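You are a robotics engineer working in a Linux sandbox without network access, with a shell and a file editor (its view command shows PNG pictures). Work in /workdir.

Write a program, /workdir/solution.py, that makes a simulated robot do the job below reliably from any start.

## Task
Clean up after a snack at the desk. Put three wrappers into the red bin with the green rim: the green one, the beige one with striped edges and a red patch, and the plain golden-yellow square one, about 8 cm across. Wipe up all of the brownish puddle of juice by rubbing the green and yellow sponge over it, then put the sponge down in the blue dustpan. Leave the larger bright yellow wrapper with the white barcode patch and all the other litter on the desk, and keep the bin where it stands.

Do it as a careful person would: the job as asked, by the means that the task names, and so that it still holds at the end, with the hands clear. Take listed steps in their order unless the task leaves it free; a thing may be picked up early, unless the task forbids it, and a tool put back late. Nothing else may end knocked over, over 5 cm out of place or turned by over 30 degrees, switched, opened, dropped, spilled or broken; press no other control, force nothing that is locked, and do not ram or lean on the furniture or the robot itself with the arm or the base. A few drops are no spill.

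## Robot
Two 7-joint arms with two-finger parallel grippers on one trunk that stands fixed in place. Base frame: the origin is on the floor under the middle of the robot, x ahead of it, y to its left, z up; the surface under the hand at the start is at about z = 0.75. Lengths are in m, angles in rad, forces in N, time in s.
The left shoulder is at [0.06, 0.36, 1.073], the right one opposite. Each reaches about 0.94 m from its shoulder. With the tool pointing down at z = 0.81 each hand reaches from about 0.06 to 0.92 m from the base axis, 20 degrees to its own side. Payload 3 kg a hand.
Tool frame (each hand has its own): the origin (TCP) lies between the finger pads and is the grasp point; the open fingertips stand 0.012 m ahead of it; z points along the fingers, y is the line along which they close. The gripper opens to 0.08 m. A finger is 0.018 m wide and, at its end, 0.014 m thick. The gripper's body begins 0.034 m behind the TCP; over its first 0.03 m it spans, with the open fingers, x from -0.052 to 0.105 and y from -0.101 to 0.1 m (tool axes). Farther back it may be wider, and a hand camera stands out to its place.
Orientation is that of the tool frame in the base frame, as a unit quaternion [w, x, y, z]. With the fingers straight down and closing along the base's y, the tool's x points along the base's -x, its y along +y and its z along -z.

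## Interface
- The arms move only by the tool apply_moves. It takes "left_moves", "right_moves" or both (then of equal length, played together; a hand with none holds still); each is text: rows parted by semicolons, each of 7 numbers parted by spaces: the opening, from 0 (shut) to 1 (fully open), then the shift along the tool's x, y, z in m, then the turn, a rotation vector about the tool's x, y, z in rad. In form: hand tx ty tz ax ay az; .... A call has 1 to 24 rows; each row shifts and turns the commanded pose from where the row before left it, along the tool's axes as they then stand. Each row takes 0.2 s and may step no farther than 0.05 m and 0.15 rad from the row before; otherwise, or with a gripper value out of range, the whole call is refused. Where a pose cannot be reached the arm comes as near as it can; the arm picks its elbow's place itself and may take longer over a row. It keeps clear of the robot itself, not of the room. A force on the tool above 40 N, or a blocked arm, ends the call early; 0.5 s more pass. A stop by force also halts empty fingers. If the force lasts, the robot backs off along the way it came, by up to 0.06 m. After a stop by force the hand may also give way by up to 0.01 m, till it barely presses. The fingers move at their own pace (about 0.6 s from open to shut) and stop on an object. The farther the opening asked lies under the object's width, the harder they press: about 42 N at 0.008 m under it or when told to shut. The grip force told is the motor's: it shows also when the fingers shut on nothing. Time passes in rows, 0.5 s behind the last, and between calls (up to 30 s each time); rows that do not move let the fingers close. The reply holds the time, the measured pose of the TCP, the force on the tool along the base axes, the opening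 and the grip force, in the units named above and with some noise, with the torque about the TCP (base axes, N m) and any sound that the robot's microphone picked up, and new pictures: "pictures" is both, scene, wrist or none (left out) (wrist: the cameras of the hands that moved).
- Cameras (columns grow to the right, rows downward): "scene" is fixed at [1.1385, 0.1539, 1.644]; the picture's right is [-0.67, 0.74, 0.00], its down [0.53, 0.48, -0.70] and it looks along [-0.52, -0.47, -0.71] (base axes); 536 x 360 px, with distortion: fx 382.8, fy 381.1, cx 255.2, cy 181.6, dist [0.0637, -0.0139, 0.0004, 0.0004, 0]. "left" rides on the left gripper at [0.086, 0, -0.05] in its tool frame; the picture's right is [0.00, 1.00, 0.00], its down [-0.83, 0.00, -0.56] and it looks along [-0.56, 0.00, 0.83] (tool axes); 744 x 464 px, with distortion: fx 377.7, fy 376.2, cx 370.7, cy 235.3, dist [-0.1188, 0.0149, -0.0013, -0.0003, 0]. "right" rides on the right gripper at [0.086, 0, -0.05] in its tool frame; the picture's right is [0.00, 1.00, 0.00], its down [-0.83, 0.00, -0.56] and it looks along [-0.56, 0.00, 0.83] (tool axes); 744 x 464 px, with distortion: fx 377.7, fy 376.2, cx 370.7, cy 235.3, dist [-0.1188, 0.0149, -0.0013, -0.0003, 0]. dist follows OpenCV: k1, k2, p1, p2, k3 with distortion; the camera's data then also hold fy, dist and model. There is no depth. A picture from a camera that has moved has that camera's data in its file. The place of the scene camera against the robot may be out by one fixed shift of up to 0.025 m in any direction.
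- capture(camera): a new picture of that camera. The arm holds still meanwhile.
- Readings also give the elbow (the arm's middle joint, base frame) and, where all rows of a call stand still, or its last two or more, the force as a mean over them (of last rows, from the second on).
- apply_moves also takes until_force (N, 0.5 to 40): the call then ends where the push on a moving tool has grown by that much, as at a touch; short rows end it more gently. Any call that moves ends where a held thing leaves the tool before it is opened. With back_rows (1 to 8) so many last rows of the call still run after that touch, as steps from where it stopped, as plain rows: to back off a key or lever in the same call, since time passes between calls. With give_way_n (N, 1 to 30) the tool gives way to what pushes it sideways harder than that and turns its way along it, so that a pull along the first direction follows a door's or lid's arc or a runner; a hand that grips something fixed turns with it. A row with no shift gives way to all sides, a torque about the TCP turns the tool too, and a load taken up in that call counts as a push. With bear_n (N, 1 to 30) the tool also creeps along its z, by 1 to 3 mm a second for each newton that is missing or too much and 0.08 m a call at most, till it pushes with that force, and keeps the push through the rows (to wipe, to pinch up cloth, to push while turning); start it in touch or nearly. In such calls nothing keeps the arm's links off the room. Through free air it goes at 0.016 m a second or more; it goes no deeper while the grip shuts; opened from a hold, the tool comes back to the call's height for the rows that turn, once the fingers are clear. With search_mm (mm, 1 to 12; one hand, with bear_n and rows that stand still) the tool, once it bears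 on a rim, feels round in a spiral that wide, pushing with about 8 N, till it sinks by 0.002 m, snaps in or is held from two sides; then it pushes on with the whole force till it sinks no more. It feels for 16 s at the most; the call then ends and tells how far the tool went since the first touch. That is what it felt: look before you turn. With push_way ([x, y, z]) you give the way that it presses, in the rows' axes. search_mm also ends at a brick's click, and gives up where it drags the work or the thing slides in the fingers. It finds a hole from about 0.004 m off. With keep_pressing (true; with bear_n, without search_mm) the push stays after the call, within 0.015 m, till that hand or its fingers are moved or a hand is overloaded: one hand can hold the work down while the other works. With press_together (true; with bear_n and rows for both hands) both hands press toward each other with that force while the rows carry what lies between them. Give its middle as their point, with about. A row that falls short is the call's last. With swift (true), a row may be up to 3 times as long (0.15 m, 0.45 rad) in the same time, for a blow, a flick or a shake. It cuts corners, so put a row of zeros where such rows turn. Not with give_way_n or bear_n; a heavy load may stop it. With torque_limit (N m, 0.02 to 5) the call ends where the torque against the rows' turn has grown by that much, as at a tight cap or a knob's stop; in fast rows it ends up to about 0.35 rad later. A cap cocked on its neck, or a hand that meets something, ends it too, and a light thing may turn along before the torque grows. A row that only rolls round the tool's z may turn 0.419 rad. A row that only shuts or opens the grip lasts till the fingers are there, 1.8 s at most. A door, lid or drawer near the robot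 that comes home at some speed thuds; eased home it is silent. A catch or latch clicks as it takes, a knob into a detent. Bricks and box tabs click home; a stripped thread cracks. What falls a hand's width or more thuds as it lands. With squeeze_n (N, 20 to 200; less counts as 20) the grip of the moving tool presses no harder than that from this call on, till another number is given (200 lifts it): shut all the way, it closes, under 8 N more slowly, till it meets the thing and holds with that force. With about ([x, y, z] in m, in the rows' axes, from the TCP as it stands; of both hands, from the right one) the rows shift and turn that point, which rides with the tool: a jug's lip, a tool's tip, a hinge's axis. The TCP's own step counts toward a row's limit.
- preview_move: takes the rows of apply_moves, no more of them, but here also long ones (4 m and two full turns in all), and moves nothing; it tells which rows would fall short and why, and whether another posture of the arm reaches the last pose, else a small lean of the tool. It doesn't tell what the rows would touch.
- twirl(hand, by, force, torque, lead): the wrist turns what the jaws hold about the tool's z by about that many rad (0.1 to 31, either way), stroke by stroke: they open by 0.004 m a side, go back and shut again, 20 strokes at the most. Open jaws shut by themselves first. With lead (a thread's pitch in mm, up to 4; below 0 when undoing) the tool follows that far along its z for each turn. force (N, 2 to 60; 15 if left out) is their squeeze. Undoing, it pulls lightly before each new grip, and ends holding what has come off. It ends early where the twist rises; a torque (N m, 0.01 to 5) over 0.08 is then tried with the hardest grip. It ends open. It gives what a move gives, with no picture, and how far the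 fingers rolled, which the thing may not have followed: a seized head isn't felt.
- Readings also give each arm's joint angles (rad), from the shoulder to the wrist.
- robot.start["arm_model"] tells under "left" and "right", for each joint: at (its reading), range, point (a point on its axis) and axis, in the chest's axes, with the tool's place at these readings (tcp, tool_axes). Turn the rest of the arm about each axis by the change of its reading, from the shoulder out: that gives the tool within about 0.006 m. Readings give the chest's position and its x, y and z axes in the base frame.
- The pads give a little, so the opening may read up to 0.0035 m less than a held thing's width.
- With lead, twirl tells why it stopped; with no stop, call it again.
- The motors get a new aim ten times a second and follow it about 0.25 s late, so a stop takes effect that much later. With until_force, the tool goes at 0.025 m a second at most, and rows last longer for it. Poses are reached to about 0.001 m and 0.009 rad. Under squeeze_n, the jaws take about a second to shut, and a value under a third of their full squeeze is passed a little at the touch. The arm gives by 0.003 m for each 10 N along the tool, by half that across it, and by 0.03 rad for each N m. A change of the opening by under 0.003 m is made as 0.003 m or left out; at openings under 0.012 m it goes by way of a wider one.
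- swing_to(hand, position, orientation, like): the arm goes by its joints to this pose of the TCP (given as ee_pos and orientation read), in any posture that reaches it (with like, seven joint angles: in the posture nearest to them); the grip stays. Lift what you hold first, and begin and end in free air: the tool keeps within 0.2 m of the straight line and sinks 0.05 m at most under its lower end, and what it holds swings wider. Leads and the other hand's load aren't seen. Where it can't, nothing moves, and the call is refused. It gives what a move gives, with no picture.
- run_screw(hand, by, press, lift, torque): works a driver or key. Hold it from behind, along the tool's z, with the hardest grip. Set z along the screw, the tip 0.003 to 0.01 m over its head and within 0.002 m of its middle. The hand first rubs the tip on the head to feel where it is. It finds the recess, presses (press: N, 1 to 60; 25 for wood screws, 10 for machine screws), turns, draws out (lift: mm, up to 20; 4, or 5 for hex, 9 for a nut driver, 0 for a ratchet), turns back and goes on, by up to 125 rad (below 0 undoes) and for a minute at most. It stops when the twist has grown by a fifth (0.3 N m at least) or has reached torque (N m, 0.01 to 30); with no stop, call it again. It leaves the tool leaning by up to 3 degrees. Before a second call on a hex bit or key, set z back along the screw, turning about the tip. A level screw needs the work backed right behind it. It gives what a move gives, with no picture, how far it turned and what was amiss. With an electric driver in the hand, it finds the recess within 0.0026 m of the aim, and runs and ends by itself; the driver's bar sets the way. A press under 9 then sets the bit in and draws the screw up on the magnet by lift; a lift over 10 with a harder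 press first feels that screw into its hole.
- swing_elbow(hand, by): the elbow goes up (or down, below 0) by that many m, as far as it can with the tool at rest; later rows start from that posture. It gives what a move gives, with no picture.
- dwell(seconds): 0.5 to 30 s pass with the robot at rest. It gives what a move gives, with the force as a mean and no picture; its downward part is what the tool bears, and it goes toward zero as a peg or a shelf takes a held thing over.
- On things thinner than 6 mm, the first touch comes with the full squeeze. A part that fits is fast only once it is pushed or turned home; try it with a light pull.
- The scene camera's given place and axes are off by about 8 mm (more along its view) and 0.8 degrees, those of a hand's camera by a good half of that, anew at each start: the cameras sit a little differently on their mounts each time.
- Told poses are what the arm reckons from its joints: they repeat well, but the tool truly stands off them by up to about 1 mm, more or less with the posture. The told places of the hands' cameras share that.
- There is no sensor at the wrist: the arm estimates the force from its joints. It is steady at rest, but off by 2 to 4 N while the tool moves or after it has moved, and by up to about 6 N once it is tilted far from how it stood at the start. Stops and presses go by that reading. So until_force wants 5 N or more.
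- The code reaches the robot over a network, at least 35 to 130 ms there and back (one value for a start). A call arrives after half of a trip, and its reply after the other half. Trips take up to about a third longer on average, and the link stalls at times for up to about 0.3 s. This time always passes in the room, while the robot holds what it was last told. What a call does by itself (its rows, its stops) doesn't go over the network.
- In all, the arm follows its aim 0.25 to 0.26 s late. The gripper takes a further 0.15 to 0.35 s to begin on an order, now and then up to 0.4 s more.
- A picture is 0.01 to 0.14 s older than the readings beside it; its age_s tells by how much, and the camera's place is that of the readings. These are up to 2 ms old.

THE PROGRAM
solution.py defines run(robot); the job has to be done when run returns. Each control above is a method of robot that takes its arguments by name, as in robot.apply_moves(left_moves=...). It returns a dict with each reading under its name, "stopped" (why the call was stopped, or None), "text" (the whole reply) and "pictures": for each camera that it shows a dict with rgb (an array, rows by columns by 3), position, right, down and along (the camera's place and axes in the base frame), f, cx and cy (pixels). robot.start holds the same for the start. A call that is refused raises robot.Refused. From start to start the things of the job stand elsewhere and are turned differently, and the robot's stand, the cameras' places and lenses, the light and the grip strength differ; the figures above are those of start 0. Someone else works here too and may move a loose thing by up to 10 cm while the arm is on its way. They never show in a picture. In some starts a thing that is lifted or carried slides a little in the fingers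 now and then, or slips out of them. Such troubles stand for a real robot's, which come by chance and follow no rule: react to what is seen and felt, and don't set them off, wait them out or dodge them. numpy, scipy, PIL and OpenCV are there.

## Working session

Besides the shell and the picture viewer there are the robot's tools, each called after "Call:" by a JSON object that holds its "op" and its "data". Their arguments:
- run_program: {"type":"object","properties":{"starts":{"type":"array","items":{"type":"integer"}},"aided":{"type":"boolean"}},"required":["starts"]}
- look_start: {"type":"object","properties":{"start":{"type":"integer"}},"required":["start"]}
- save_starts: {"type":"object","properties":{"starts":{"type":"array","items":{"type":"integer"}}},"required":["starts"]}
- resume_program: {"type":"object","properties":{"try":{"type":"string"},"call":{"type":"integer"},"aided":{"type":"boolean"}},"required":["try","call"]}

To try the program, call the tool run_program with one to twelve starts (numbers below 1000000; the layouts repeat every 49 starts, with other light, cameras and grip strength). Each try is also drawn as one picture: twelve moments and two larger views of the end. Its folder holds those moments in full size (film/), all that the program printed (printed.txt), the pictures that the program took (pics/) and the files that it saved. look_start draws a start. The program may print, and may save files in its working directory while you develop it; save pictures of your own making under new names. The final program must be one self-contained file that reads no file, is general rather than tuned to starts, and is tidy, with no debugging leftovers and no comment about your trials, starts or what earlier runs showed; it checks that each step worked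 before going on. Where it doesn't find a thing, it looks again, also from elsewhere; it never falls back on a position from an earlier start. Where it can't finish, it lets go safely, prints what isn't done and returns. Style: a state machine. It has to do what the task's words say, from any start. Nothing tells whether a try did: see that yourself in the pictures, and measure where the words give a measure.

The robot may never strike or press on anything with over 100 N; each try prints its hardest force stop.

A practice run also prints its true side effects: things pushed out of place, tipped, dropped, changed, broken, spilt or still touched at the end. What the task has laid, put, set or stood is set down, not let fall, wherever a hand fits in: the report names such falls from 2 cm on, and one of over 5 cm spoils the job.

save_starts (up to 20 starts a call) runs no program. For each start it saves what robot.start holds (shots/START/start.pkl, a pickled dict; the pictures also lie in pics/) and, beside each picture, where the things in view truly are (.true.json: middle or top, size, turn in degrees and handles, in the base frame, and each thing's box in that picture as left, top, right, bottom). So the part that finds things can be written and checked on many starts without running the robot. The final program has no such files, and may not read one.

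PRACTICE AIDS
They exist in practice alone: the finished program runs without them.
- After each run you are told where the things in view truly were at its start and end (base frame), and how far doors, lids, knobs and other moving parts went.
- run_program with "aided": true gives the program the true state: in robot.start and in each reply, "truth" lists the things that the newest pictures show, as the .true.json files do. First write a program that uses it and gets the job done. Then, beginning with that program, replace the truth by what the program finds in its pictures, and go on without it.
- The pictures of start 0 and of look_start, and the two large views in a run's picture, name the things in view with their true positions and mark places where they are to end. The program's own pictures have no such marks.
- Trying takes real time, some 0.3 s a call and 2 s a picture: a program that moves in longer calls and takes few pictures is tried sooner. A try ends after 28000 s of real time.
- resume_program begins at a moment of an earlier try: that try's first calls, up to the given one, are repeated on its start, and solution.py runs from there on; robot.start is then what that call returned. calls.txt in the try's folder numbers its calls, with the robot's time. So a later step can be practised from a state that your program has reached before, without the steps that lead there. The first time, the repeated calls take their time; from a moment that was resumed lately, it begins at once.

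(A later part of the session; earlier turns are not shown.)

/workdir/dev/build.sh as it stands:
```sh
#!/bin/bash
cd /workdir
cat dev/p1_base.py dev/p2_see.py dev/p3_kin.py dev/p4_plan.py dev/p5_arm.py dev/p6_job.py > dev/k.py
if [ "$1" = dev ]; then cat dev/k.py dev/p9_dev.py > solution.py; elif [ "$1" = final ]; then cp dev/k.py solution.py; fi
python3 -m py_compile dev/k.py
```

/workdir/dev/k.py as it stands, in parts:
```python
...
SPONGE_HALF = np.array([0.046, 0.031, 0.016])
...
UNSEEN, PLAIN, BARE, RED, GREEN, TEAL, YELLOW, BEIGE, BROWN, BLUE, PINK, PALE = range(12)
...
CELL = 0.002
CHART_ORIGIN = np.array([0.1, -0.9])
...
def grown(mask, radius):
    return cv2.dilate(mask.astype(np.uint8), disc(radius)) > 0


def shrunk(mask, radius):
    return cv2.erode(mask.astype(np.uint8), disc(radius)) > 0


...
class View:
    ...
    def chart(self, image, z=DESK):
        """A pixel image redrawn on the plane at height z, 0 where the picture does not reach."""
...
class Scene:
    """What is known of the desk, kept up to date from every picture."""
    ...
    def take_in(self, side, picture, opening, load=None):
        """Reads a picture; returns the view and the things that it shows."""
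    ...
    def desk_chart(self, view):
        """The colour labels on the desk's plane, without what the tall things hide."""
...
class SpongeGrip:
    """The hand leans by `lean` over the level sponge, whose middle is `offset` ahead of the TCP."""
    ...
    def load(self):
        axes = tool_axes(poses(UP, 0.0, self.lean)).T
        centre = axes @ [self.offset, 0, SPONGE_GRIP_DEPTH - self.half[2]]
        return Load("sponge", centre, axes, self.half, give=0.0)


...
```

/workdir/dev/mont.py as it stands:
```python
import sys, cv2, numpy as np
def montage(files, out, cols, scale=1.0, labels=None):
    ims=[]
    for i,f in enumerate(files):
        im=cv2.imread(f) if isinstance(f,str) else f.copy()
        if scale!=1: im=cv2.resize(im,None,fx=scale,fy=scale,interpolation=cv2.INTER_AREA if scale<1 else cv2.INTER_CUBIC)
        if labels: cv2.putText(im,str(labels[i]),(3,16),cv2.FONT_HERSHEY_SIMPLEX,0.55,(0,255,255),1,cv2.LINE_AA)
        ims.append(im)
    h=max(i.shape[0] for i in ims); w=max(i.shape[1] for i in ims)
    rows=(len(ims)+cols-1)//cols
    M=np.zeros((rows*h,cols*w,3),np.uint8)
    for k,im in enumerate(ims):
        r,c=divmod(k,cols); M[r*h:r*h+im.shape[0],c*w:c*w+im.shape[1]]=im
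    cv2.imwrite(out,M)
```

```bash
cd /workdir; cut -c1-230 runs/016_start0/log.txt
```

```text
SURVEY None t0
  LOOK #0 right eye [0.36 -0.45 1.27] | bin[0.767 -0.289] e4 part, rail[0.943 -0.254], dustpan[0.811 -0.608] e8, sponge[0.556 -0.181] e2, green[0.551 -0.065] e10, large[0.468 -0.436], golden[0.431 -0.122] e8, beige[0.782 -0.052] e
  LOOK #0 left eye [0.40 0.02 1.22] | bin[0.767 -0.296] e9 part, dustpan[0.805 -0.626] e21 part, sponge[0.544 -0.183] e12, green[0.540 -0.063] e15, beige[0.782 -0.061] e18, puddle[0.401 -0.289] part
   #1 t4.0 l n13 [0.379 0.432 1.200 -0.000 0.000 -0.004] F [1 -0 -1] w0.0800 g0 clr 99/99/99 q [0.3 -0.8 -0.4 2.4 -0.3 1.5 0.1]  
  plan_look r cost 0.0 [0.680 -0.268 1.292 0.087 0.103 0.017] {'ahead': 0.104, 'aside': 0.008, 'further': 0.998} 0.3s
   #2 t7.4 r n9 [0.679 -0.268 1.293 0.090 0.101 0.017] F [-1 -2 -1] w0.0800 g0 clr 99/99/99 q [0.0 0.2 0.2 1.3 -0.0 1.6 0.1]  
  LOOK #3 right eye [0.59 -0.28 1.33] | bin[0.769 -0.286] e2, tumbler[0.979 -0.135] e2, dustpan[0.817 -0.603] e8, rail[0.950 -0.183], beige[0.790 -0.048] e4
PINCH_WRAPPER green wrapper t7
  plan_pinch r cost 0.0 [0.540 -0.062 0.764 0.962 0.005 0.007] {'lean': 0.008, 'ahead': 0.001, 'aside': 0.0} 0.3s
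  plan_hover r cost 0.0 [0.540 -0.062 0.874 0.962 0.005 0.007] {'x': 0.0, 'y': 0.0, 'z': 0.11} 0.3s
   #4 t12.6 r n14 [0.542 -0.061 0.874 0.959 0.007 0.008] F [1 -2 1] w0.0800 g0 clr 99/99/99 q [0.2 0.4 0.3 2.2 -0.2 0.6 -0.3]  
  LOOK #5 right eye [0.49 -0.13 0.92] | green[0.551 -0.060] e5, beige[0.782 -0.087] e41 part
  plan_pinch r cost 0.0 [0.551 -0.060 0.764 0.933 0.002 0.003] {'lean': 0.004, 'ahead': -0.0, 'aside': 0.0} 0.3s
   #6 t14.5 r n3 [0.551 -0.059 0.794 0.941 0.004 0.005] F [-0 0 0] w0.0800 g0 clr 59/99/99 q [0.3 0.6 0.3 2.1 -0.3 0.5 -0.2]  
   #7 t17.1 r n11 [0.551 -0.060 0.764 0.929 0.002 0.005] F [1 -0 2] w0.0800 g0 clr 31/99/99 q [0.3 0.6 0.2 2.1 -0.3 0.5 -0.2] {'until_force': 5.0} stopped in row 10 (right hand): the force on the tool changed by as much as was ask
      TRUTH pea snack wrapper [0.553 -0.054 0.753] -> [0.552 -0.058 0.769]
   #8 t22.9 r n6 [0.551 -0.060 0.764 0.932 0.001 0.007] F [-0 -1 6] w0.0017 g20 clr 31/99/99 q [0.3 0.6 0.2 2.1 -0.3 0.5 -0.2] {'bear_n': 4, 'squeeze_n': 20} 
      TRUTH pea snack wrapper [0.552 -0.058 0.769] -> [0.552 -0.058 0.806]
   #9 t24.1 r n3 [0.550 -0.060 0.802 0.931 0.001 0.003] F [1 -0 -1] w0.0014 g20 clr 64/99/99 q [0.3 0.5 0.3 2.1 -0.3 0.5 -0.2]  
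DISCARD_WRAPPER green wrapper t24
  plan_drop r cost 0.2 [0.771 -0.286 0.936 1.887 0.014 -0.025] {'ahead': -0.028, 'aside': -0.005, 'x': 0.003, 'y': 0.0, 'z': -0.038} 0.4s
      TRUTH pea snack wrapper [0.552 -0.058 0.806] -> [0.708 -0.120 1.020]
   #10 t27.0 r n8 [0.711 -0.123 1.016 1.885 0.014 -0.028] F [0 -1 -1] w0.0014 g19 clr 81/99/99 q [0.0 0.5 0.4 1.5 -0.3 1.1 -1.4]  
      TRUTH pea snack wrapper [0.708 -0.120 1.020] -> [0.769 -0.283 1.019]
   #11 t28.6 r n5 [0.772 -0.286 1.015 1.882 0.011 -0.023] F [-0 0 -1] w0.0014 g19 clr 92/99/99 q [-0.2 0.6 0.4 1.4 -0.3 1.2 -1.6]  
      TRUTH pea snack wrapper [0.769 -0.283 1.019] -> [0.769 -0.283 0.941]
   #12 t30.4 r n6 [0.771 -0.286 0.937 1.889 0.012 -0.024] F [2 -1 0] w0.0014 g19 clr 18/99/99 q [-0.2 0.7 0.4 1.5 -0.3 1.0 -1.6]  
      TRUTH pea snack wrapper [0.769 -0.283 0.941] -> [0.778 -0.262 0.763]
   #13 t33.0 r n6 [0.771 -0.286 0.936 1.889 0.011 -0.025] F [1 -1 0] w0.0800 g0 clr 18/99/99 q [-0.2 0.7 0.4 1.5 -0.3 1.0 -1.6]  
   #14 t34.2 r n3 [0.771 -0.286 0.994 1.892 0.021 -0.025] F [2 0 -1] w0.0800 g0 clr 50/99/99 q [-0.2 0.6 0.4 1.4 -0.3 1.1 -1.6]  
CHECK_BIN green wrapper t34
  plan_look r cost 0.3 [0.726 -0.285 1.136 0.183 -0.269 -0.085] {'ahead': -0.28, 'aside': -0.035, 'further': 0.988} 0.3s
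   #15 t38.5 r n16 [0.727 -0.285 1.137 0.182 -0.272 -0.087] F [1 -2 0] w0.0800 g0 clr 99/99/99 q [0.1 0.7 0.1 0.9 -0.1 1.9 -0.0]  
  LOOK #16 right eye [0.66 -0.30 1.21] | bin[0.767 -0.288] e4, dustpan[0.815 -0.604] e7, rail[0.948 -0.410], sponge[0.557 -0.179] e2, beige[0.790 -0.042] e7 part
  DEBUG [   0  258    0 4404   97    0   10    0    5    0    0    3]
PINCH_WRAPPER beige wrapper t38
  plan_pinch r cost 0.0 [0.788 -0.048 0.764 0.187 0.039 0.007] {'lean': 0.04, 'ahead': -0.001, 'aside': 0.0} 0.3s
  plan_hover r cost 0.0 [0.788 -0.040 0.876 0.187 0.039 0.007] {'x': -0.0, 'y': 0.008, 'z': 0.112} 0.3s
   #17 t42.2 r n8 [0.758 -0.042 1.006 0.182 0.033 0.007] F [1 0 -0] w0.0800 g0 clr 95/99/99 q [0.3 0.8 0.2 1.1 -0.1 1.3 0.3]  
   #18 t43.8 r n4 [0.789 -0.040 0.877 0.192 0.046 0.006] F [0 -1 -1] w0.0800 g0 clr 30/99/99 q [0.3 1.0 0.1 0.9 -0.1 1.1 0.3]  
  LOOK #19 right eye [0.70 -0.06 0.92] | beige[0.794 -0.049] e1
  plan_pinch r cost 0.0 [0.792 -0.051 0.764 0.206 0.057 0.012] {'lean': 0.059, 'ahead': -0.001, 'aside': -0.001} 0.4s
   #20 t46.2 r n5 [0.792 -0.050 0.794 0.200 0.055 0.016] F [0 1 0] w0.0800 g0 clr 19/51/55 q [0.3 1.2 0.1 0.9 -0.1 1.0 0.3]  
   #21 t48.9 r n11 [0.793 -0.050 0.764 0.207 0.057 0.014] F [3 -1 -0] w0.0800 g0 clr 38/41/46 q [0.3 1.2 0.1 0.9 -0.2 1.0 0.3] {'until_force': 5.0} stopped in row 11 (right hand): the force on the tool changed by as much as was as
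      TRUTH cake wrapper [0.796 -0.049 0.753] -> [0.795 -0.049 0.760]
   #22 t55.1 r n6 [0.792 -0.050 0.764 0.207 0.057 0.016] F [2 -1 4] w0.0014 g21 clr 38/41/46 q [0.3 1.2 0.1 0.9 -0.1 1.0 0.3] {'bear_n': 4, 'squeeze_n': 20} 
      TRUTH cake wrapper [0.795 -0.049 0.760] -> [0.795 -0.049 0.793]
   #23 t56.3 r n3 [0.792 -0.051 0.803 0.207 0.057 0.016] F [0 -0 -1] w0.0014 g21 clr 16/55/59 q [0.3 1.1 0.1 1.0 -0.1 1.0 0.3]  
DISCARD_WRAPPER beige wrapper t56
  plan_drop r cost 0.1 [0.764 -0.289 0.935 0.585 0.008 0.012] {'ahead': 0.013, 'aside': 0.006, 'x': -0.002, 'y': -0.0, 'z': -0.039} 0.4s
      TRUTH cake wrapper [0.795 -0.049 0.793] -> [0.745 0.002 1.005]
   #24 t60.0 r n12 [0.742 0.000 1.015 0.207 0.057 0.016] F [2 -2 -1] w0.0014 g21 clr 99/99/99 q [0.4 0.8 0.2 1.1 -0.1 1.2 0.3]  
      TRUTH cake wrapper [0.745 0.002 1.005] -> [0.767 -0.286 1.005]
   #25 t62.4 r n9 [0.765 -0.288 1.017 0.587 0.007 0.012] F [0 0 1] w0.0014 g21 clr 93/99/99 q [-0.0 0.5 0.2 1.4 -0.1 1.2 -0.4]  
      TRUTH cake wrapper [0.767 -0.286 1.005] -> [0.769 -0.291 0.919]
   #26 t64.2 r n6 [0.764 -0.289 0.935 0.584 0.007 0.011] F [1 -0 -0] w0.0014 g21 clr 16/99/99 q [-0.0 0.6 0.1 1.5 -0.1 1.0 -0.4]  
      TRUTH pea snack wrapper [0.778 -0.262 0.763] -> [0.779 -0.263 0.758]
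      TRUTH cake wrapper [0.769 -0.291 0.919] -> [0.771 -0.275 0.769]
   #27 t67.0 r n6 [0.764 -0.290 0.935 0.585 0.013 0.006] F [0 -0 -1] w0.0800 g0 clr 17/99/99 q [-0.0 0.6 0.1 1.5 -0.1 1.0 -0.4]  
   #28 t68.2 r n3 [0.764 -0.289 0.995 0.584 0.007 0.012] F [2 -2 -0] w0.0800 g0 clr 51/99/99 q [-0.0 0.6 0.1 1.5 -0.1 1.1 -0.4]  
CHECK_BIN beige wrapper t68
  plan_look r cost 0.2 [0.726 -0.294 1.136 0.180 -0.276 -0.056] {'ahead': -0.281, 'aside': -0.006, 'further': 0.989} 0.3s
   #29 t70.3 r n6 [0.726 -0.294 1.136 0.186 -0.273 -0.056] F [-0 -1 1] w0.0800 g0 clr 99/99/99 q [0.1 0.7 0.1 0.9 -0.1 1.9 -0.1]  
  LOOK #30 right eye [0.66 -0.31 1.21] | bin[0.767 -0.289] e4, dustpan[0.814 -0.603] e9, rail[0.946 -0.392], sponge[0.556 -0.179] e1
  DEBUG [   0  375    4 4191    0    4    0  122   49    0    0   36]
PINCH_WRAPPER golden wrapper t70
  plan_pinch r cost 0.0 [0.431 -0.122 0.764 0.199 -0.008 -0.002] {'lean': -0.008, 'ahead': 0.0, 'aside': -0.0} 0.3s
  plan_hover r cost 0.0 [0.431 -0.122 0.874 0.199 -0.008 -0.002] {'x': 0.0, 'y': 0.0, 'z': 0.11} 0.2s
   #31 t74.7 r n13 [0.431 -0.122 0.876 0.194 -0.012 -0.001] F [0 -1 0] w0.0800 g0 clr 99/99/99 q [0.3 0.1 0.3 2.6 -0.0 0.5 0.4]  
  LOOK #32 right eye [0.35 -0.14 0.93] | golden[0.429 -0.118] e7, puddle[0.402 -0.270] part
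  plan_pinch r cost 0.0 [0.429 -0.118 0.764 0.155 -0.004 -0.001] {'lean': -0.004, 'ahead': 0.0, 'aside': -0.0} 0.3s
   #33 t76.5 r n3 [0.429 -0.118 0.793 0.158 -0.006 -0.004] F [2 -2 2] w0.0800 g0 clr 51/99/99 q [0.4 0.3 0.2 2.6 -0.2 0.3 0.6]  
      TRUTH toffee wrapper [0.423 -0.122 0.757] -> [0.423 -0.122 0.754]
   #34 t78.9 r n11 [0.429 -0.118 0.764 0.158 -0.004 -0.002] F [1 -2 -1] w0.0800 g0 clr 32/99/99 q [0.4 0.4 0.1 2.5 -0.3 0.2 0.6] {'until_force': 5.0} stopped in row 10 (right hand): the force on the tool passed its limit at 40 N (
      TRUTH toffee wrapper [0.423 -0.122 0.754] -> [0.420 -0.121 0.766]
   #35 t85.0 r n6 [0.430 -0.117 0.764 0.160 -0.004 -0.002] F [-1 -1 4] w0.0017 g21 clr 31/99/99 q [0.4 0.4 0.1 2.5 -0.3 0.2 0.6] {'bear_n': 4, 'squeeze_n': 20} 
      TRUTH toffee wrapper [0.420 -0.121 0.766] -> [0.419 -0.122 0.802]
   #36 t86.2 r n3 [0.430 -0.119 0.801 0.160 -0.006 -0.002] F [1 -1 0] w0.0017 g20 clr 60/99/99 q [0.3 0.3 0.2 2.6 -0.2 0.3 0.6]  
DISCARD_WRAPPER golden wrapper t86
  plan_drop r cost 0.1 [0.766 -0.287 0.935 1.152 -0.006 -0.016] {'ahead': -0.017, 'aside': -0.001, 'x': -0.001, 'y': 0.0, 'z': -0.039} 0.3s
      TRUTH toffee wrapper [0.419 -0.122 0.802] -> [0.467 -0.155 1.014]
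   #37 t89.6 r n7 [0.478 -0.152 1.014 0.160 -0.006 -0.002] F [1 -1 -0] w0.0017 g20 clr 99/99/99 q [0.2 -0.2 0.2 2.4 0.0 0.9 0.3]  
      TRUTH toffee wrapper [0.467 -0.155 1.014] -> [0.762 -0.298 1.015]
   #38 t92.4 r n10 [0.766 -0.289 1.015 1.152 -0.003 -0.014] F [0 -1 0] w0.0017 g20 clr 93/99/99 q [0.0 0.6 0.1 1.4 -0.1 1.2 -1.0]  
      TRUTH toffee wrapper [0.762 -0.298 1.015] -> [0.763 -0.296 0.936]
   #39 t94.2 r n6 [0.767 -0.287 0.936 1.152 -0.009 -0.020] F [1 -0 2] w0.0017 g20 clr 17/99/99 q [0.0 0.6 0.1 1.5 -0.1 1.0 -1.0]  
      TRUTH toffee wrapper [0.763 -0.296 0.936] -> [0.752 -0.300 0.777]
      TRUTH pea snack wrapper [0.779 -0.263 0.758] -> [0.779 -0.266 0.759]
      TRUTH cake wrapper [0.771 -0.275 0.769] -> [0.768 -0.274 0.767]
   #40 t97.0 r n6 [0.767 -0.286 0.935 1.150 -0.009 -0.020] F [1 -2 1] w0.0800 g0 clr 16/99/99 q [0.0 0.6 0.1 1.5 -0.1 1.0 -1.0]  
   #41 t98.2 r n3 [0.766 -0.288 0.994 1.152 -0.001 -0.013] F [2 1 -1] w0.0800 g0 clr 51/99/99 q [0.0 0.6 0.1 1.4 -0.1 1.1 -1.0]  
CHECK_BIN golden wrapper t98
  plan_look r cost 0.3 [0.723 -0.285 1.140 0.175 -0.271 -0.093] {'ahead': -0.283, 'aside': -0.044, 'further': 1.0} 0.3s
   #42 t101.1 r n10 [0.722 -0.284 1.140 0.172 -0.276 -0.092] F [2 -1 1] w0.0800 g0 clr 99/99/99 q [0.1 0.7 -0.0 0.9 -0.0 1.9 -0.1]  
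  LOOK #43 right eye [0.65 -0.29 1.21] | bin[0.767 -0.288] e4, dustpan[0.814 -0.604] e8, rail[0.948 -0.413], sponge[0.557 -0.180] e2
  DEBUG [   0  347    0 3970    4    3  142   91  195    0    0   29]
TAKE_SPONGE puddle t101
  plan_look r cost 0.0 [0.422 -0.278 0.991 0.176 -0.492 -0.089] {'ahead': -0.5, 'aside': -0.001, 'further': 0.992} 0.3s
   #44 t104.6 r n10 [0.422 -0.280 0.990 0.180 -0.485 -0.092] F [3 -1 0] w0.0800 g0 clr 99/99/99 q [0.2 -0.1 0.0 2.4 0.0 1.4 0.0]  
  LOOK #45 right eye [0.37 -0.29 1.07] | sponge[0.553 -0.182] e3 part, large[0.463 -0.432] e13 part, puddle[0.401 -0.281]
  plan_look r cost 0.3 [0.745 -0.587 1.036 -0.217 -0.204 0.044] {'ahead': -0.209, 'aside': -0.001, 'further': 1.002} 0.3s
   #46 t108.5 r n13 [0.746 -0.588 1.035 -0.218 -0.211 0.045] F [-1 -2 0] w0.0800 g0 clr 99/99/99 q [-0.2 0.8 -0.2 0.9 0.1 1.7 -0.1]  
  LOOK #47 right eye [0.67 -0.57 1.10] | dustpan[0.815 -0.611] e4
  plan_stow r cost 0.1 [0.811 -0.610 0.779 -0.892 0.028 -0.038] {'x': 0.003, 'y': 0.002, 'tilt': 0.006, 'roll': -0.002, 'lean': 0.041, 'offset': -0.0} 0.3s
  plan_sponge_grip r cost 0.0 [0.556 -0.179 0.776 -0.208 0.048 -0.019] {'roll': -0.009, 'lean': 0.05, 'offset': 0.0} 0.3s
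  plan_hover r cost 0.0 [0.557 -0.179 0.886 -0.208 0.048 -0.019] {'x': 0.0, 'y': 0.0, 'z': 0.11} 0.2s
   #48 t112.1 r n8 [0.601 -0.384 0.959 -0.212 0.054 -0.022] F [-0 -1 -0] w0.0800 g0 clr 42/99/99 q [0.1 0.1 -0.1 2.3 -0.0 0.7 0.2]  
   #49 t114.1 r n7 [0.555 -0.180 0.886 -0.207 0.046 -0.019] F [1 -2 0] w0.0800 g0 clr 70/99/99 q [0.3 0.2 0.0 2.3 -0.1 0.6 0.6]  
  LOOK #50 right eye [0.47 -0.16 0.93] | sponge[0.559 -0.180] e4
  plan_sponge_grip r cost 0.0 [0.559 -0.180 0.776 -0.198 0.057 -0.007] {'roll': 0.004, 'lean': 0.057, 'offset': 0.0} 0.3s
   #51 t116.3 r n5 [0.559 -0.179 0.807 -0.196 0.051 -0.011] F [-2 2 1] w0.0800 g0 clr 12/94/94 q [0.3 0.4 0.0 2.3 -0.1 0.4 0.6]  
   #52 t118.5 r n8 [0.558 -0.180 0.775 -0.198 0.054 -0.005] F [1 -1 0] w0.0800 g0 clr 0/83/83 q [0.3 0.5 0.0 2.3 -0.1 0.3 0.6] {'until_force': 5.0} 
   #53 t120.7 r n6 [0.558 -0.180 0.776 -0.198 0.054 -0.005] F [1 -1 1] w0.0455 g6 clr 0/83/84 q [0.3 0.5 0.0 2.3 -0.1 0.3 0.6] {'squeeze_n': 200} 
      TRUTH sponge [0.555 -0.180 0.766] -> [0.555 -0.179 0.804]
   #54 t121.9 r n3 [0.558 -0.180 0.816 -0.198 0.054 -0.003] F [1 -1 0] w0.0452 g5 clr 72/99/99 q [0.3 0.4 0.0 2.3 -0.1 0.4 0.6]  
WIPE puddle t122
  plan_wipe r cost 0.7 [0.401 -0.281 0.776 -1.127 0.024 -0.051] {} 0.3s
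      TRUTH sponge [0.555 -0.179 0.804] -> [0.399 -0.278 0.784]
   #55 t124.6 r n8 [0.400 -0.281 0.796 -1.130 0.030 -0.050] F [1 -1 0] w0.0452 g5 clr 78/99/99 q [0.6 0.2 -0.3 2.9 -0.1 0.1 1.4]  
      TRUTH sponge [0.399 -0.278 0.784] -> [0.399 -0.278 0.766]
   #56 t126.7 r n8 [0.401 -0.281 0.775 -1.127 0.030 -0.050] F [2 -2 1] w0.0455 g6 clr 57/99/99 q [0.5 0.3 -0.2 2.8 -0.0 0.0 1.4] {'until_force': 5.0} stopped in row 7 (right hand): the force on the tool changed by as much as was a
      TRUTH sponge [0.399 -0.278 0.766] -> [0.407 -0.297 0.766]
   #57 t132.1 r n24 [0.409 -0.299 0.771 -1.127 0.015 -0.055] F [-3 -0 6] w0.0455 g6 clr 53/99/99 q [0.4 0.3 -0.2 2.8 -0.0 0.1 1.4] {'bear_n': 6.0} 
      TRUTH sponge [0.407 -0.297 0.766] -> [0.410 -0.294 0.766]
   #58 t137.5 r n24 [0.411 -0.296 0.770 -1.123 0.031 -0.052] F [2 4 6] w0.0455 g6 clr 53/99/99 q [0.5 0.3 -0.2 2.8 0.1 0.0 1.3] {'bear_n': 6.0} 
      TRUTH sponge [0.410 -0.294 0.766] -> [0.405 -0.297 0.766]
   #59 t142.9 r n24 [0.407 -0.299 0.769 -1.127 0.022 -0.052] F [-3 -1 4] w0.0455 g6 clr 52/99/99 q [0.4 0.3 -0.2 2.8 0.1 0.0 1.3] {'bear_n': 6.0} 
      TRUTH sponge [0.405 -0.297 0.766] -> [0.410 -0.295 0.766]
   #60 t148.3 r n24 [0.410 -0.298 0.769 -1.125 0.028 -0.049] F [5 2 5] w0.0455 g6 clr 51/99/99 q [0.5 0.3 -0.2 2.8 0.1 0.0 1.3] {'bear_n': 6.0} 
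      TRUTH sponge [0.410 -0.295 0.766] -> [0.408 -0.296 0.787]
   #61 t149.5 r n3 [0.409 -0.298 0.797 -1.125 0.026 -0.049] F [0 -0 0] w0.0455 g6 clr 80/99/99 q [0.6 0.2 -0.4 2.9 0.0 0.1 1.3]  
  plan_look r cost 0.1 [0.474 -0.269 0.854 0.163 -0.199 -0.032] {'ahead': -0.201, 'aside': 0.001, 'further': 1.004} 0.2s
      TRUTH sponge [0.408 -0.296 0.787] -> [0.469 -0.269 0.846]
   #62 t152.8 r n12 [0.474 -0.268 0.855 0.161 -0.200 -0.036] F [0 -2 -0] w0.0452 g6 clr 99/99/99 q [0.4 0.1 -0.2 2.5 0.1 0.7 0.0]  
  LOOK #63 right eye [0.40 -0.28 0.92] | large[0.469 -0.423] e20 part
STOW_SPONGE sponge t153
  plan_stow r cost 0.1 [0.813 -0.610 0.779 -0.889 0.041 -0.042] {'x': 0.001, 'y': 0.0, 'tilt': 0.001, 'roll': 0.005} 0.3s
      TRUTH sponge [0.470 -0.269 0.845] -> [0.640 -0.490 0.944]
   #64 t156.2 r n9 [0.644 -0.490 0.954 0.161 -0.202 -0.032] F [1 -0 0] w0.0452 g6 clr 53/99/99 q [0.1 0.4 -0.3 1.8 0.1 1.1 -0.4]  
      TRUTH sponge [0.640 -0.490 0.944] -> [0.812 -0.609 0.839]
   #65 t158.8 r n10 [0.813 -0.611 0.849 -0.890 0.044 -0.043] F [-0 -0 -1] w0.0452 g6 clr 41/87/92 q [-0.1 1.1 -0.4 1.0 0.4 1.1 0.4]  
      TRUTH sponge [0.812 -0.609 0.839] -> [0.812 -0.607 0.782]
   #66 t160.0 r n3 [0.813 -0.609 0.792 -0.887 0.042 -0.042] F [-1 2 1] w0.0452 g5 clr 23/50/57 q [-0.1 1.2 -0.4 0.9 0.4 1.0 0.4]  
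      TRUTH sponge [0.812 -0.607 0.782] -> [0.813 -0.608 0.768]
   #67 t162.1 r n7 [0.814 -0.610 0.774 -0.887 0.042 -0.042] F [-1 -1 1] w0.0455 g6 clr 8/43/50 q [-0.1 1.3 -0.4 0.9 0.4 1.0 0.4] {'until_force': 5.0} stopped in row 7 (right hand): the force on the tool changed by as much as was a
   #68 t164.5 r n6 [0.814 -0.610 0.773 -0.887 0.042 -0.042] F [0 -1 -0] w0.0745 g0 clr 8/43/51 q [-0.1 1.3 -0.4 0.9 0.4 1.0 0.4]  
   #69 t165.9 r n4 [0.814 -0.610 0.818 -0.887 0.042 -0.042] F [1 -2 -1] w0.0745 g0 clr 35/64/71 q [-0.1 1.2 -0.4 1.0 0.4 1.0 0.4]  
   #70 t168.1 r n6 [0.814 -0.610 0.818 -0.887 0.036 -0.037] F [1 -2 0] w0.0800 g0 clr 33/66/72 q [-0.1 1.2 -0.4 0.9 0.4 1.1 0.4]  
CHECK_DUSTPAN sponge t168
  plan_look r cost 0.3 [0.749 -0.591 1.024 -0.456 -0.167 0.131] {'ahead': -0.208, 'aside': 0.044, 'further': 1.024} 0.4s
   #71 t170.5 r n7 [0.749 -0.589 1.024 -0.460 -0.165 0.123] F [0 0 0] w0.0800 g0 clr 99/99/99 q [-0.2 0.8 -0.3 0.9 0.3 1.6 0.0]  
  LOOK #72 right eye [0.68 -0.56 1.09] | dustpan[0.816 -0.611] e3, sponge[0.812 -0.608] e1
  plan_look r cost 0.3 [0.752 -0.593 1.017 -0.379 -0.166 0.104] {'ahead': -0.192, 'aside': 0.035, 'further': 1.014} 0.4s
   #73 t172.1 r n1 [0.751 -0.594 1.017 -0.380 -0.165 0.109] F [-0 -2 0] w0.0800 g0 clr 99/99/99 q [-0.2 0.9 -0.3 0.9 0.3 1.6 -0.0]  
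  LOOK #74 right eye [0.68 -0.57 1.08] | dustpan[0.815 -0.610] e3, sponge[0.813 -0.608] e0
FINISH sponge t172
   #75 t176.5 r n13 [0.382 -0.433 1.201 0.002 0.000 -0.002] F [0 -1 -1] w0.0800 g0 clr 99/99/99 q [0.1 -0.7 -0.2 2.4 -0.1 1.5 -0.1]  
```

View /workdir/runs/016_start0/film.png

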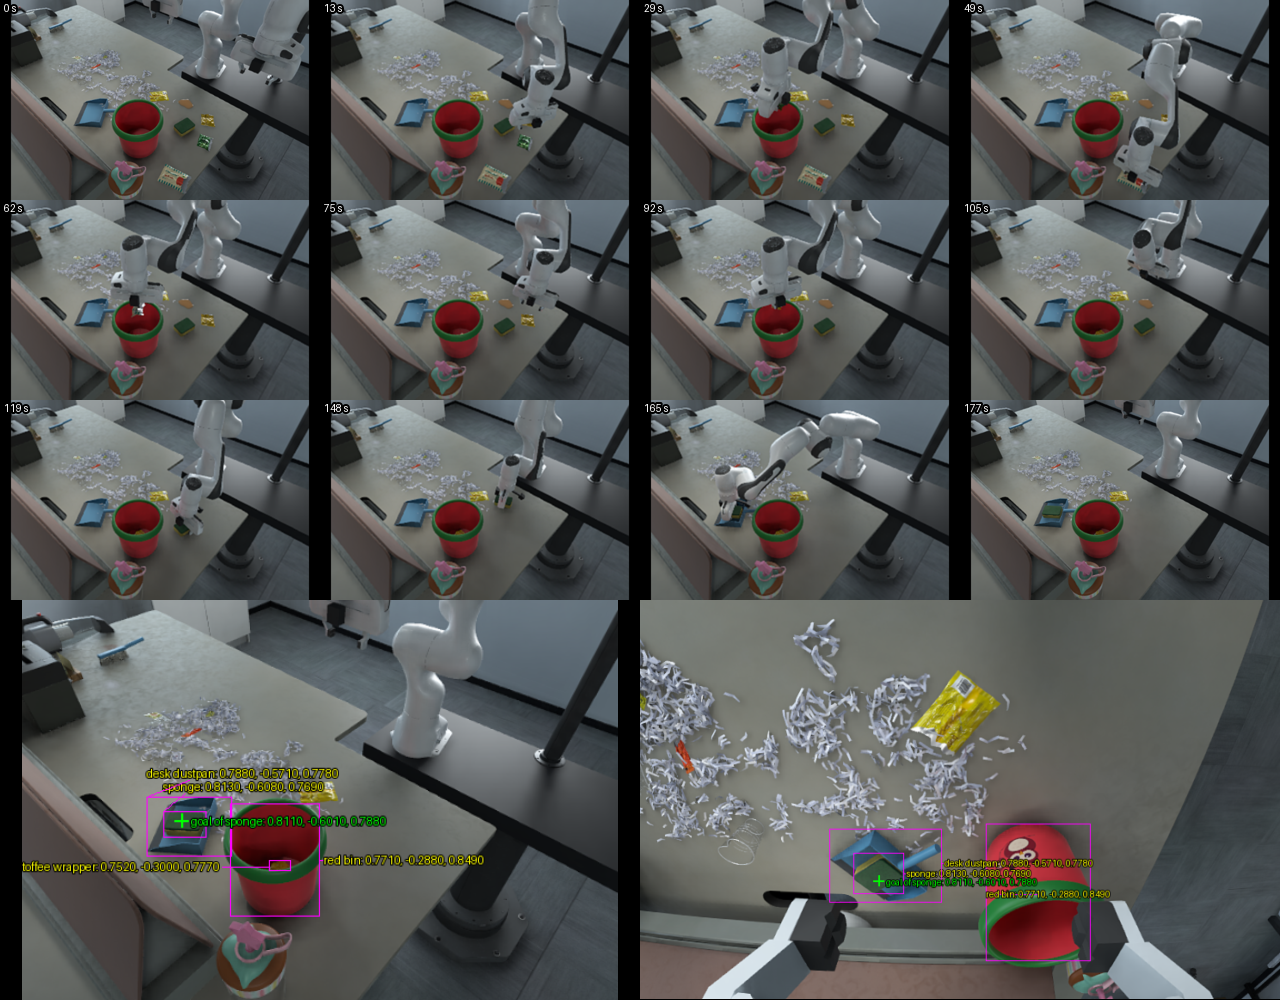

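```bash
cd /workdir; grep -h "passed its limit" runs/016_start0/log.txt | cut -c170-600; ls runs/016_start0/pics | grep png | tr '\n' ' '; python3 - <<'E'
import sys,glob; sys.path.insert(0,'dev')
from mont import montage
f=sorted(glob.glob('runs/016_start0/pics/*right.png'))[1:13]
montage(f,'view/a.png',3,0.62,[x[-13:-10] for x in f])
import json,collections
z=collections.Counter()
for f in glob.glob('shots/*/pics/000_right.true.json'):
    for t in json.load(open(f))['things']:
        if t['name']=='red bin': z[tuple(t['foot_top_z'])]+=1
print(z)
E
```

```text
right hand): the force on the tool passed its limit at 40 N (the readings are from after the stop); the commanded pose is now the measured one
000_left.png 000_right.png 000_scene.png 004_right.png 007_right.png 021_right.png 025_right.png 040_right.png 043_right.png 057_right.png 060_right.png 062_right.png 066_right.png 083_right.png 094_right.png 096_right.png Counter({(0.75, 0.948): 140})
```

View /workdir/view/a.png

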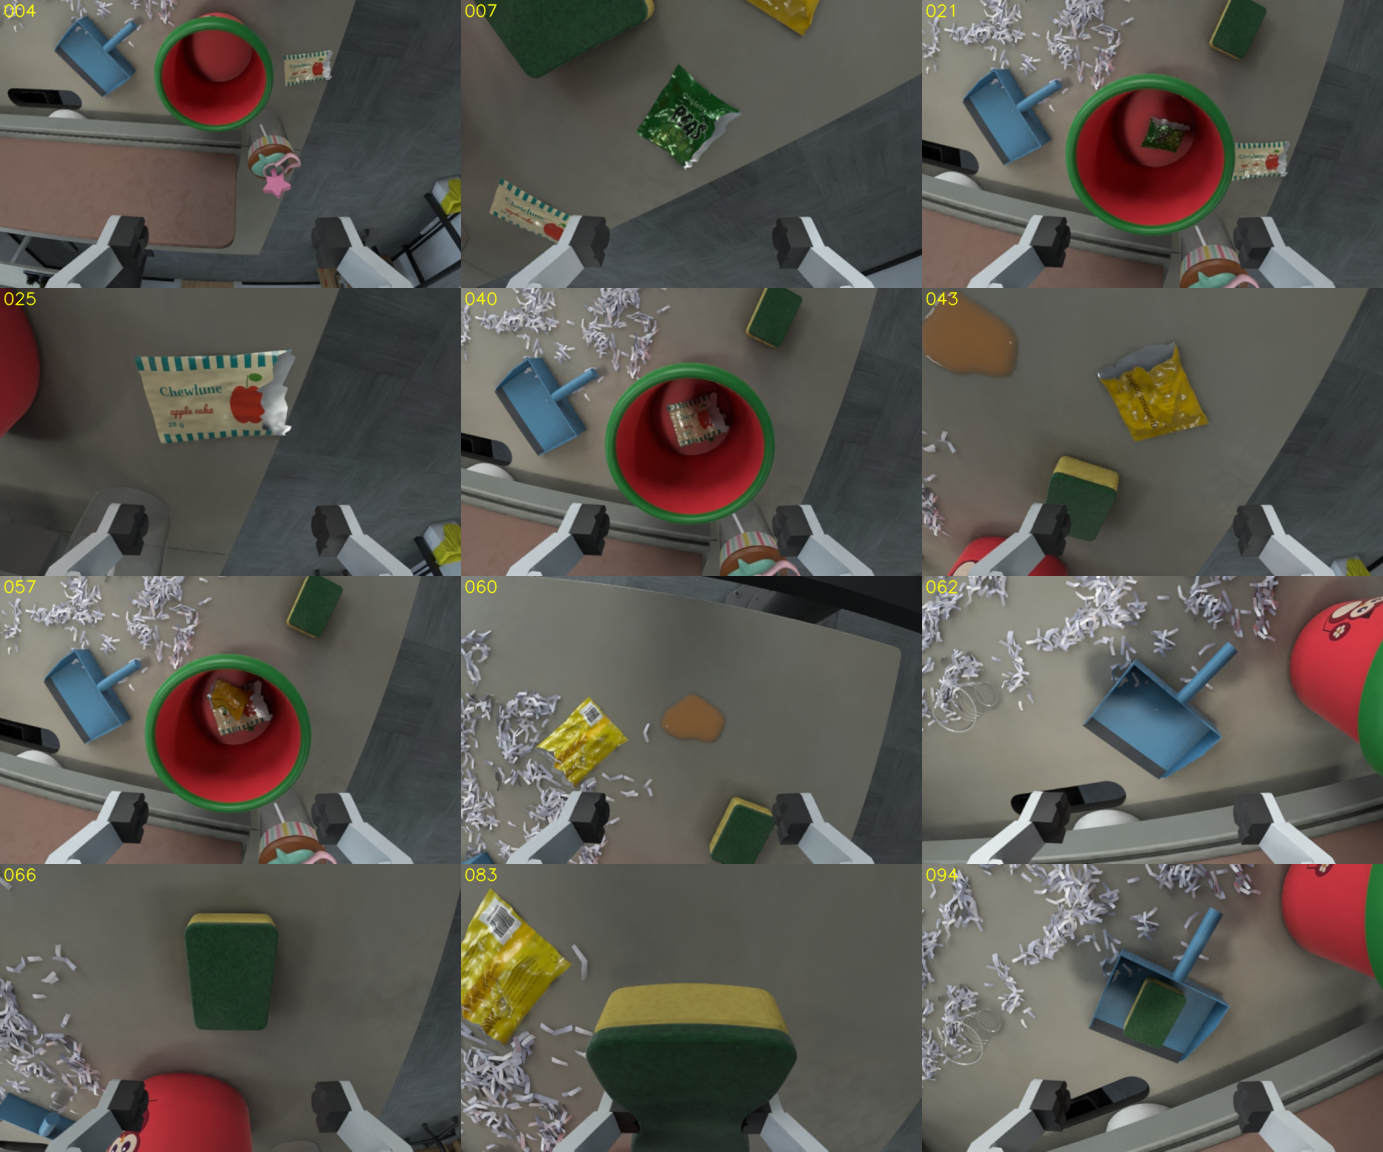

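```bash
cd /workdir; for r in 002_start1 005_start0 006_start1 007_start11; do echo $r $(ls runs/$r/pics | grep -E "(right|left).png" | tr '\n' ' '); done; grep -n -i "wipe\|pass\|round" runs/00[2567]*/printed.txt | cut -c1-150 | head -30; tail -32 runs/006_start1/solution.py | cut -c1-200
```

```text
002_start1 000_left.png 000_right.png
005_start0 000_left.png 000_right.png 003_right.png 007_right.png 009_right.png 014_right.png 016_right.png 021_right.png 023_right.png 027_right.png 032_right.png 036_right.png 039_right.png
006_start1 000_left.png 000_right.png 004_right.png 006_right.png 008_right.png 009_right.png 011_right.png 013_right.png 014_right.png 015_right.png 017_right.png 020_right.png 021_right.png 022_right.png 024_right.png 026_right.png 027_right.png 029_right.png 031_right.png 032_right.png 034_right.png 035_right.png 038_right.png 039_right.png 040_right.png 042_right.png 044_right.png 045_right.png 048_right.png 049_right.png 050_right.png 052_right.png 053_right.png 057_right.png 058_right.png 059_right.png
007_start11 000_left.png 000_right.png 006_right.png 009_right.png 010_right.png 011_right.png 012_right.png 014_right.png 015_right.png 016_right.png 017_right.png 018_right.png 021_right.png 023_right.png 025_right.png 026_right.png 029_right.png 032_right.png 035_right.png 038_right.png 041_right.png 043_right.png 046_right.png 049_right.png
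runs/007_start11/printed.txt:39:wipe1 t=33.8 p [0.3458, -0.2637, 0.7699] F [1.4, 0.8, 6.5] w 0.0456 gf 5.8 q [0.269, 0.216, -0.005, 2.965, -0.201, -0.
runs/007_start11/printed.txt:62:wipe t=44.3 p [0.3466, -0.2349, 0.7701] F [0.9, -1.3, 3.9] w 0.0452 gf 6.2 q [0.33, 0.229, -0.017, 2.929, -0.354, -0.0
runs/007_start11/printed.txt:65:wipe t=55.0 p [0.3469, -0.235, 0.7693] F [1.7, -1.8, 6.0] w 0.0452 gf 5.9 q [0.312, 0.232, -0.016, 2.923, -0.407, -0.0
runs/007_start11/printed.txt:68:wipe t=65.8 p [0.3464, -0.2353, 0.7693] F [0.4, -1.7, 5.2] w 0.0452 gf 5.5 q [0.312, 0.234, -0.023, 2.922, -0.445, -0.
    t=rep['truth']
    if isinstance(t,dict) and 'things' in t: t=t['things']
    return {x['name']:x for x in t}
def campose(target, dist, yaw, tilt):
    """tool pose so that the camera looks at target from dist, tilt from the vertical"""
    R=orient(yaw, tilt-np.arcsin(0.5628), yaw)
    along=R@np.array([-0.5628,0,0.8266])
    c=np.array(target)-along*dist
    return c-R@np.array([0.086,0,-0.05]), R
def run(robot):
    T=truth(robot.start)
    h=H(robot,'right'); l=H(robot,'left')
    l.go([0.35,0.35,1.2]); h.last=l.last
    p,R=campose([0.55,-0.22,0.75],0.55,0,0.15); r=h.go(p,R); T.update(truth(robot.capture(camera='right')))
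    B=np.array(T['red bin']['centre'])
    for n,off in [('pea snack wrapper',0),('cake wrapper',0),('toffee wrapper',90)]:
        c=np.array(T[n]['centre']); yaw=np.radians((T[n]['yaw']+off+80)%180-80)
        print(n,c,np.degrees(yaw))
        R=orient(yaw)
        h.go([c[0],c[1],1.05],R,g=1.0); r=h.go([c[0],c[1],0.85],R,pictures='wrist'); h.show('above')
        c=np.array(truth(r)[n]['centre']); print(c)
        h.go([c[0],c[1],0.78],R,pictures='wrist'); h.show('near')
        h.go([c[0],c[1],0.755],R,step=0.004,until_force=6,pictures='wrist'); h.show('touch')
        p,_=h.pose(); h.go([c[0],c[1],max(p[2],0.7625)],R); h.show('up')
        for g in (0.8,0.6,0.3,0):
            r=h.grip(g,3,squeeze_n=20,pictures='wrist'); h.show('grip %.1f'%g); print(truth(r).get(n))
        r=h.go([c[0],c[1],0.85],R,step=0.02,pictures='both'); h.show('lift');  print(truth(r).get(n))
        h.go([c[0],c[1],1.05],R); h.show('high')
        h.go([B[0]-0.01,B[1],1.05],orient(0)); h.show('overbin')
        r=h.go([B[0]-0.01,B[1],0.94],orient(0),step=0.02,pictures='both'); h.show('inbin')
        r=h.grip(1,6,pictures='both'); h.show('open');  print(truth(r).get(n))
        h.go([B[0]-0.01,B[1],1.05],orient(0),pictures='wrist')
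```

```bash
cd /workdir; cat > /tmp/f.py <<'E'
import sys,glob,json; sys.path.insert(0,'dev')
from evalsee import *
ims=[]
sc=Scene(); sc.take_in('right',load('runs/007_start11/pics/000_right.png'),0.08); st=sc.things['puddle']
g=SpongeGrip(SPONGE_HALF,0,0).load()
def show(f,st,sc):
    c=load(f); v,seen=sc.take_in('right',c,0.046,g)
    i,j=((st.centre[:2]-CHART_ORIGIN)/CELL).astype(int); w=np.s_[i-50:i+50,j-50:j+50]
    L=sc.desk_chart(v); rb=v.chart(np.log(v.rgb[...,0]/v.rgb[...,2]))
    ring_=grown(st.mask,0.035)&~grown(st.mask,0.012)&(L==BARE)
    d=cv2.blur(rb,(3,3))-np.median(rb[ring_]) if ring_.any() else rb*0
    ins=grown(st.mask,0.012)&shrunk(L!=UNSEEN,0.004)
    print(f[-13:],v.eye.round(2),'seen %.2f'%(ins[st.mask].mean()),'pct',np.percentile(d[ins],[1,50,90,99,100]).round(3) if ins.any() else '', 'ring sd',d[ring_].std().round(3))
    h=cv2.applyColorMap(np.uint8(np.clip(d[w]*1000+60,0,255)),cv2.COLORMAP_JET); h[L[w]==UNSEEN]=0
    ims.append(np.hstack([v.chart(c['rgb'])[w][:,:,::-1],h]))
for n in (21,23,25,26,29,32,35,38,41): show('runs/007_start11/pics/%03d_right.png'%n,st,sc)
sc=Scene(); sc.take_in('right',load('runs/016_start0/pics/000_right.png'),0.08); st=sc.things['puddle']
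show('runs/016_start0/pics/083_right.png',st,sc)
montage(ims,'view/a.png',4,1.7)
E
python3 /tmp/f.py
```

```text
Traceback (most recent call last):
  File "/tmp/f.py", line 4, in <module>
    sc=Scene(); sc.take_in('right',load('runs/007_start11/pics/000_right.png'),0.08); st=sc.things['puddle']
                                                                                         ~~~~~~~~~^^^^^^^^^^
KeyError: 'puddle'
```

View /workdir/view/a.png

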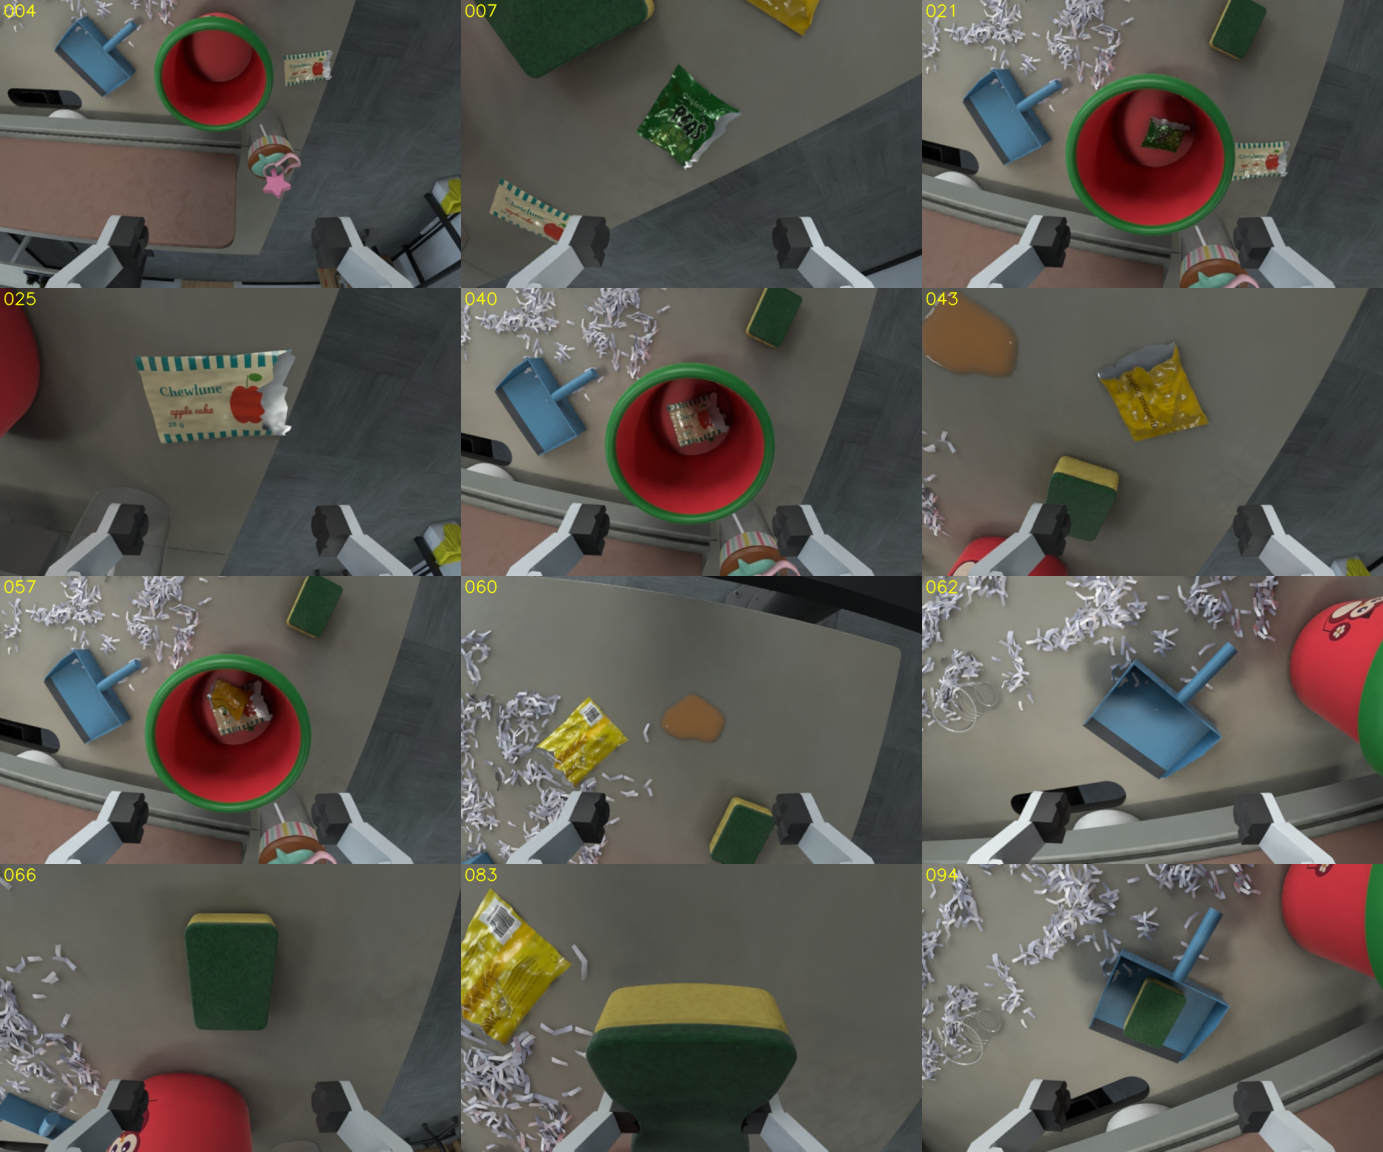

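```bash
cd /workdir; sed -i "s#sc=Scene(); sc.take_in('right',load('runs/007_start11/pics/000_right.png'),0.08); st=#sc=Scene(); sc.take_in('right',load('runs/007_start11/pics/000_right.png'),0.08); sc.take_in('right',load('runs/007_start11/pics/006_right.png'),0.08); [sc.take_in('right',load('runs/007_start11/pics/%03d_right.png'%n),0.08) for n in (9,18,21) if 'puddle' not in sc.things]; st=#" /tmp/f.py; python3 /tmp/f.py
```

```text
021_right.png [ 0.26 -0.26  0.82] seen 0.00 pct [0.002 0.013 0.058 0.082 0.082] ring sd 0.021
023_right.png [ 0.29 -0.23  0.95] seen 0.93 pct [-0.01   0.062  0.073  0.078  0.081] ring sd 0.005
025_right.png [ 0.26 -0.24  0.82] seen 0.00 pct  ring sd 0.03
026_right.png [ 0.26 -0.24  0.82] seen 0.00 pct  ring sd 0.028
029_right.png [ 0.29 -0.24  0.95] seen 0.93 pct [-0.011  0.017  0.026  0.029  0.032] ring sd 0.006
032_right.png [ 0.26 -0.24  0.82] seen 0.00 pct  ring sd 0.028
035_right.png [ 0.29 -0.24  0.95] seen 0.93 pct [-0.012  0.002  0.008  0.013  0.016] ring sd 0.006
038_right.png [ 0.26 -0.24  0.82] seen 0.00 pct  ring sd 0.027
041_right.png [ 0.29 -0.24  0.95] seen 0.93 pct [-0.012  0.003  0.009  0.014  0.019] ring sd 0.006
083_right.png [ 0.4  -0.28  0.92] seen 0.98 pct [-0.014  0.002  0.014  0.02   0.022] ring sd 0.009
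```

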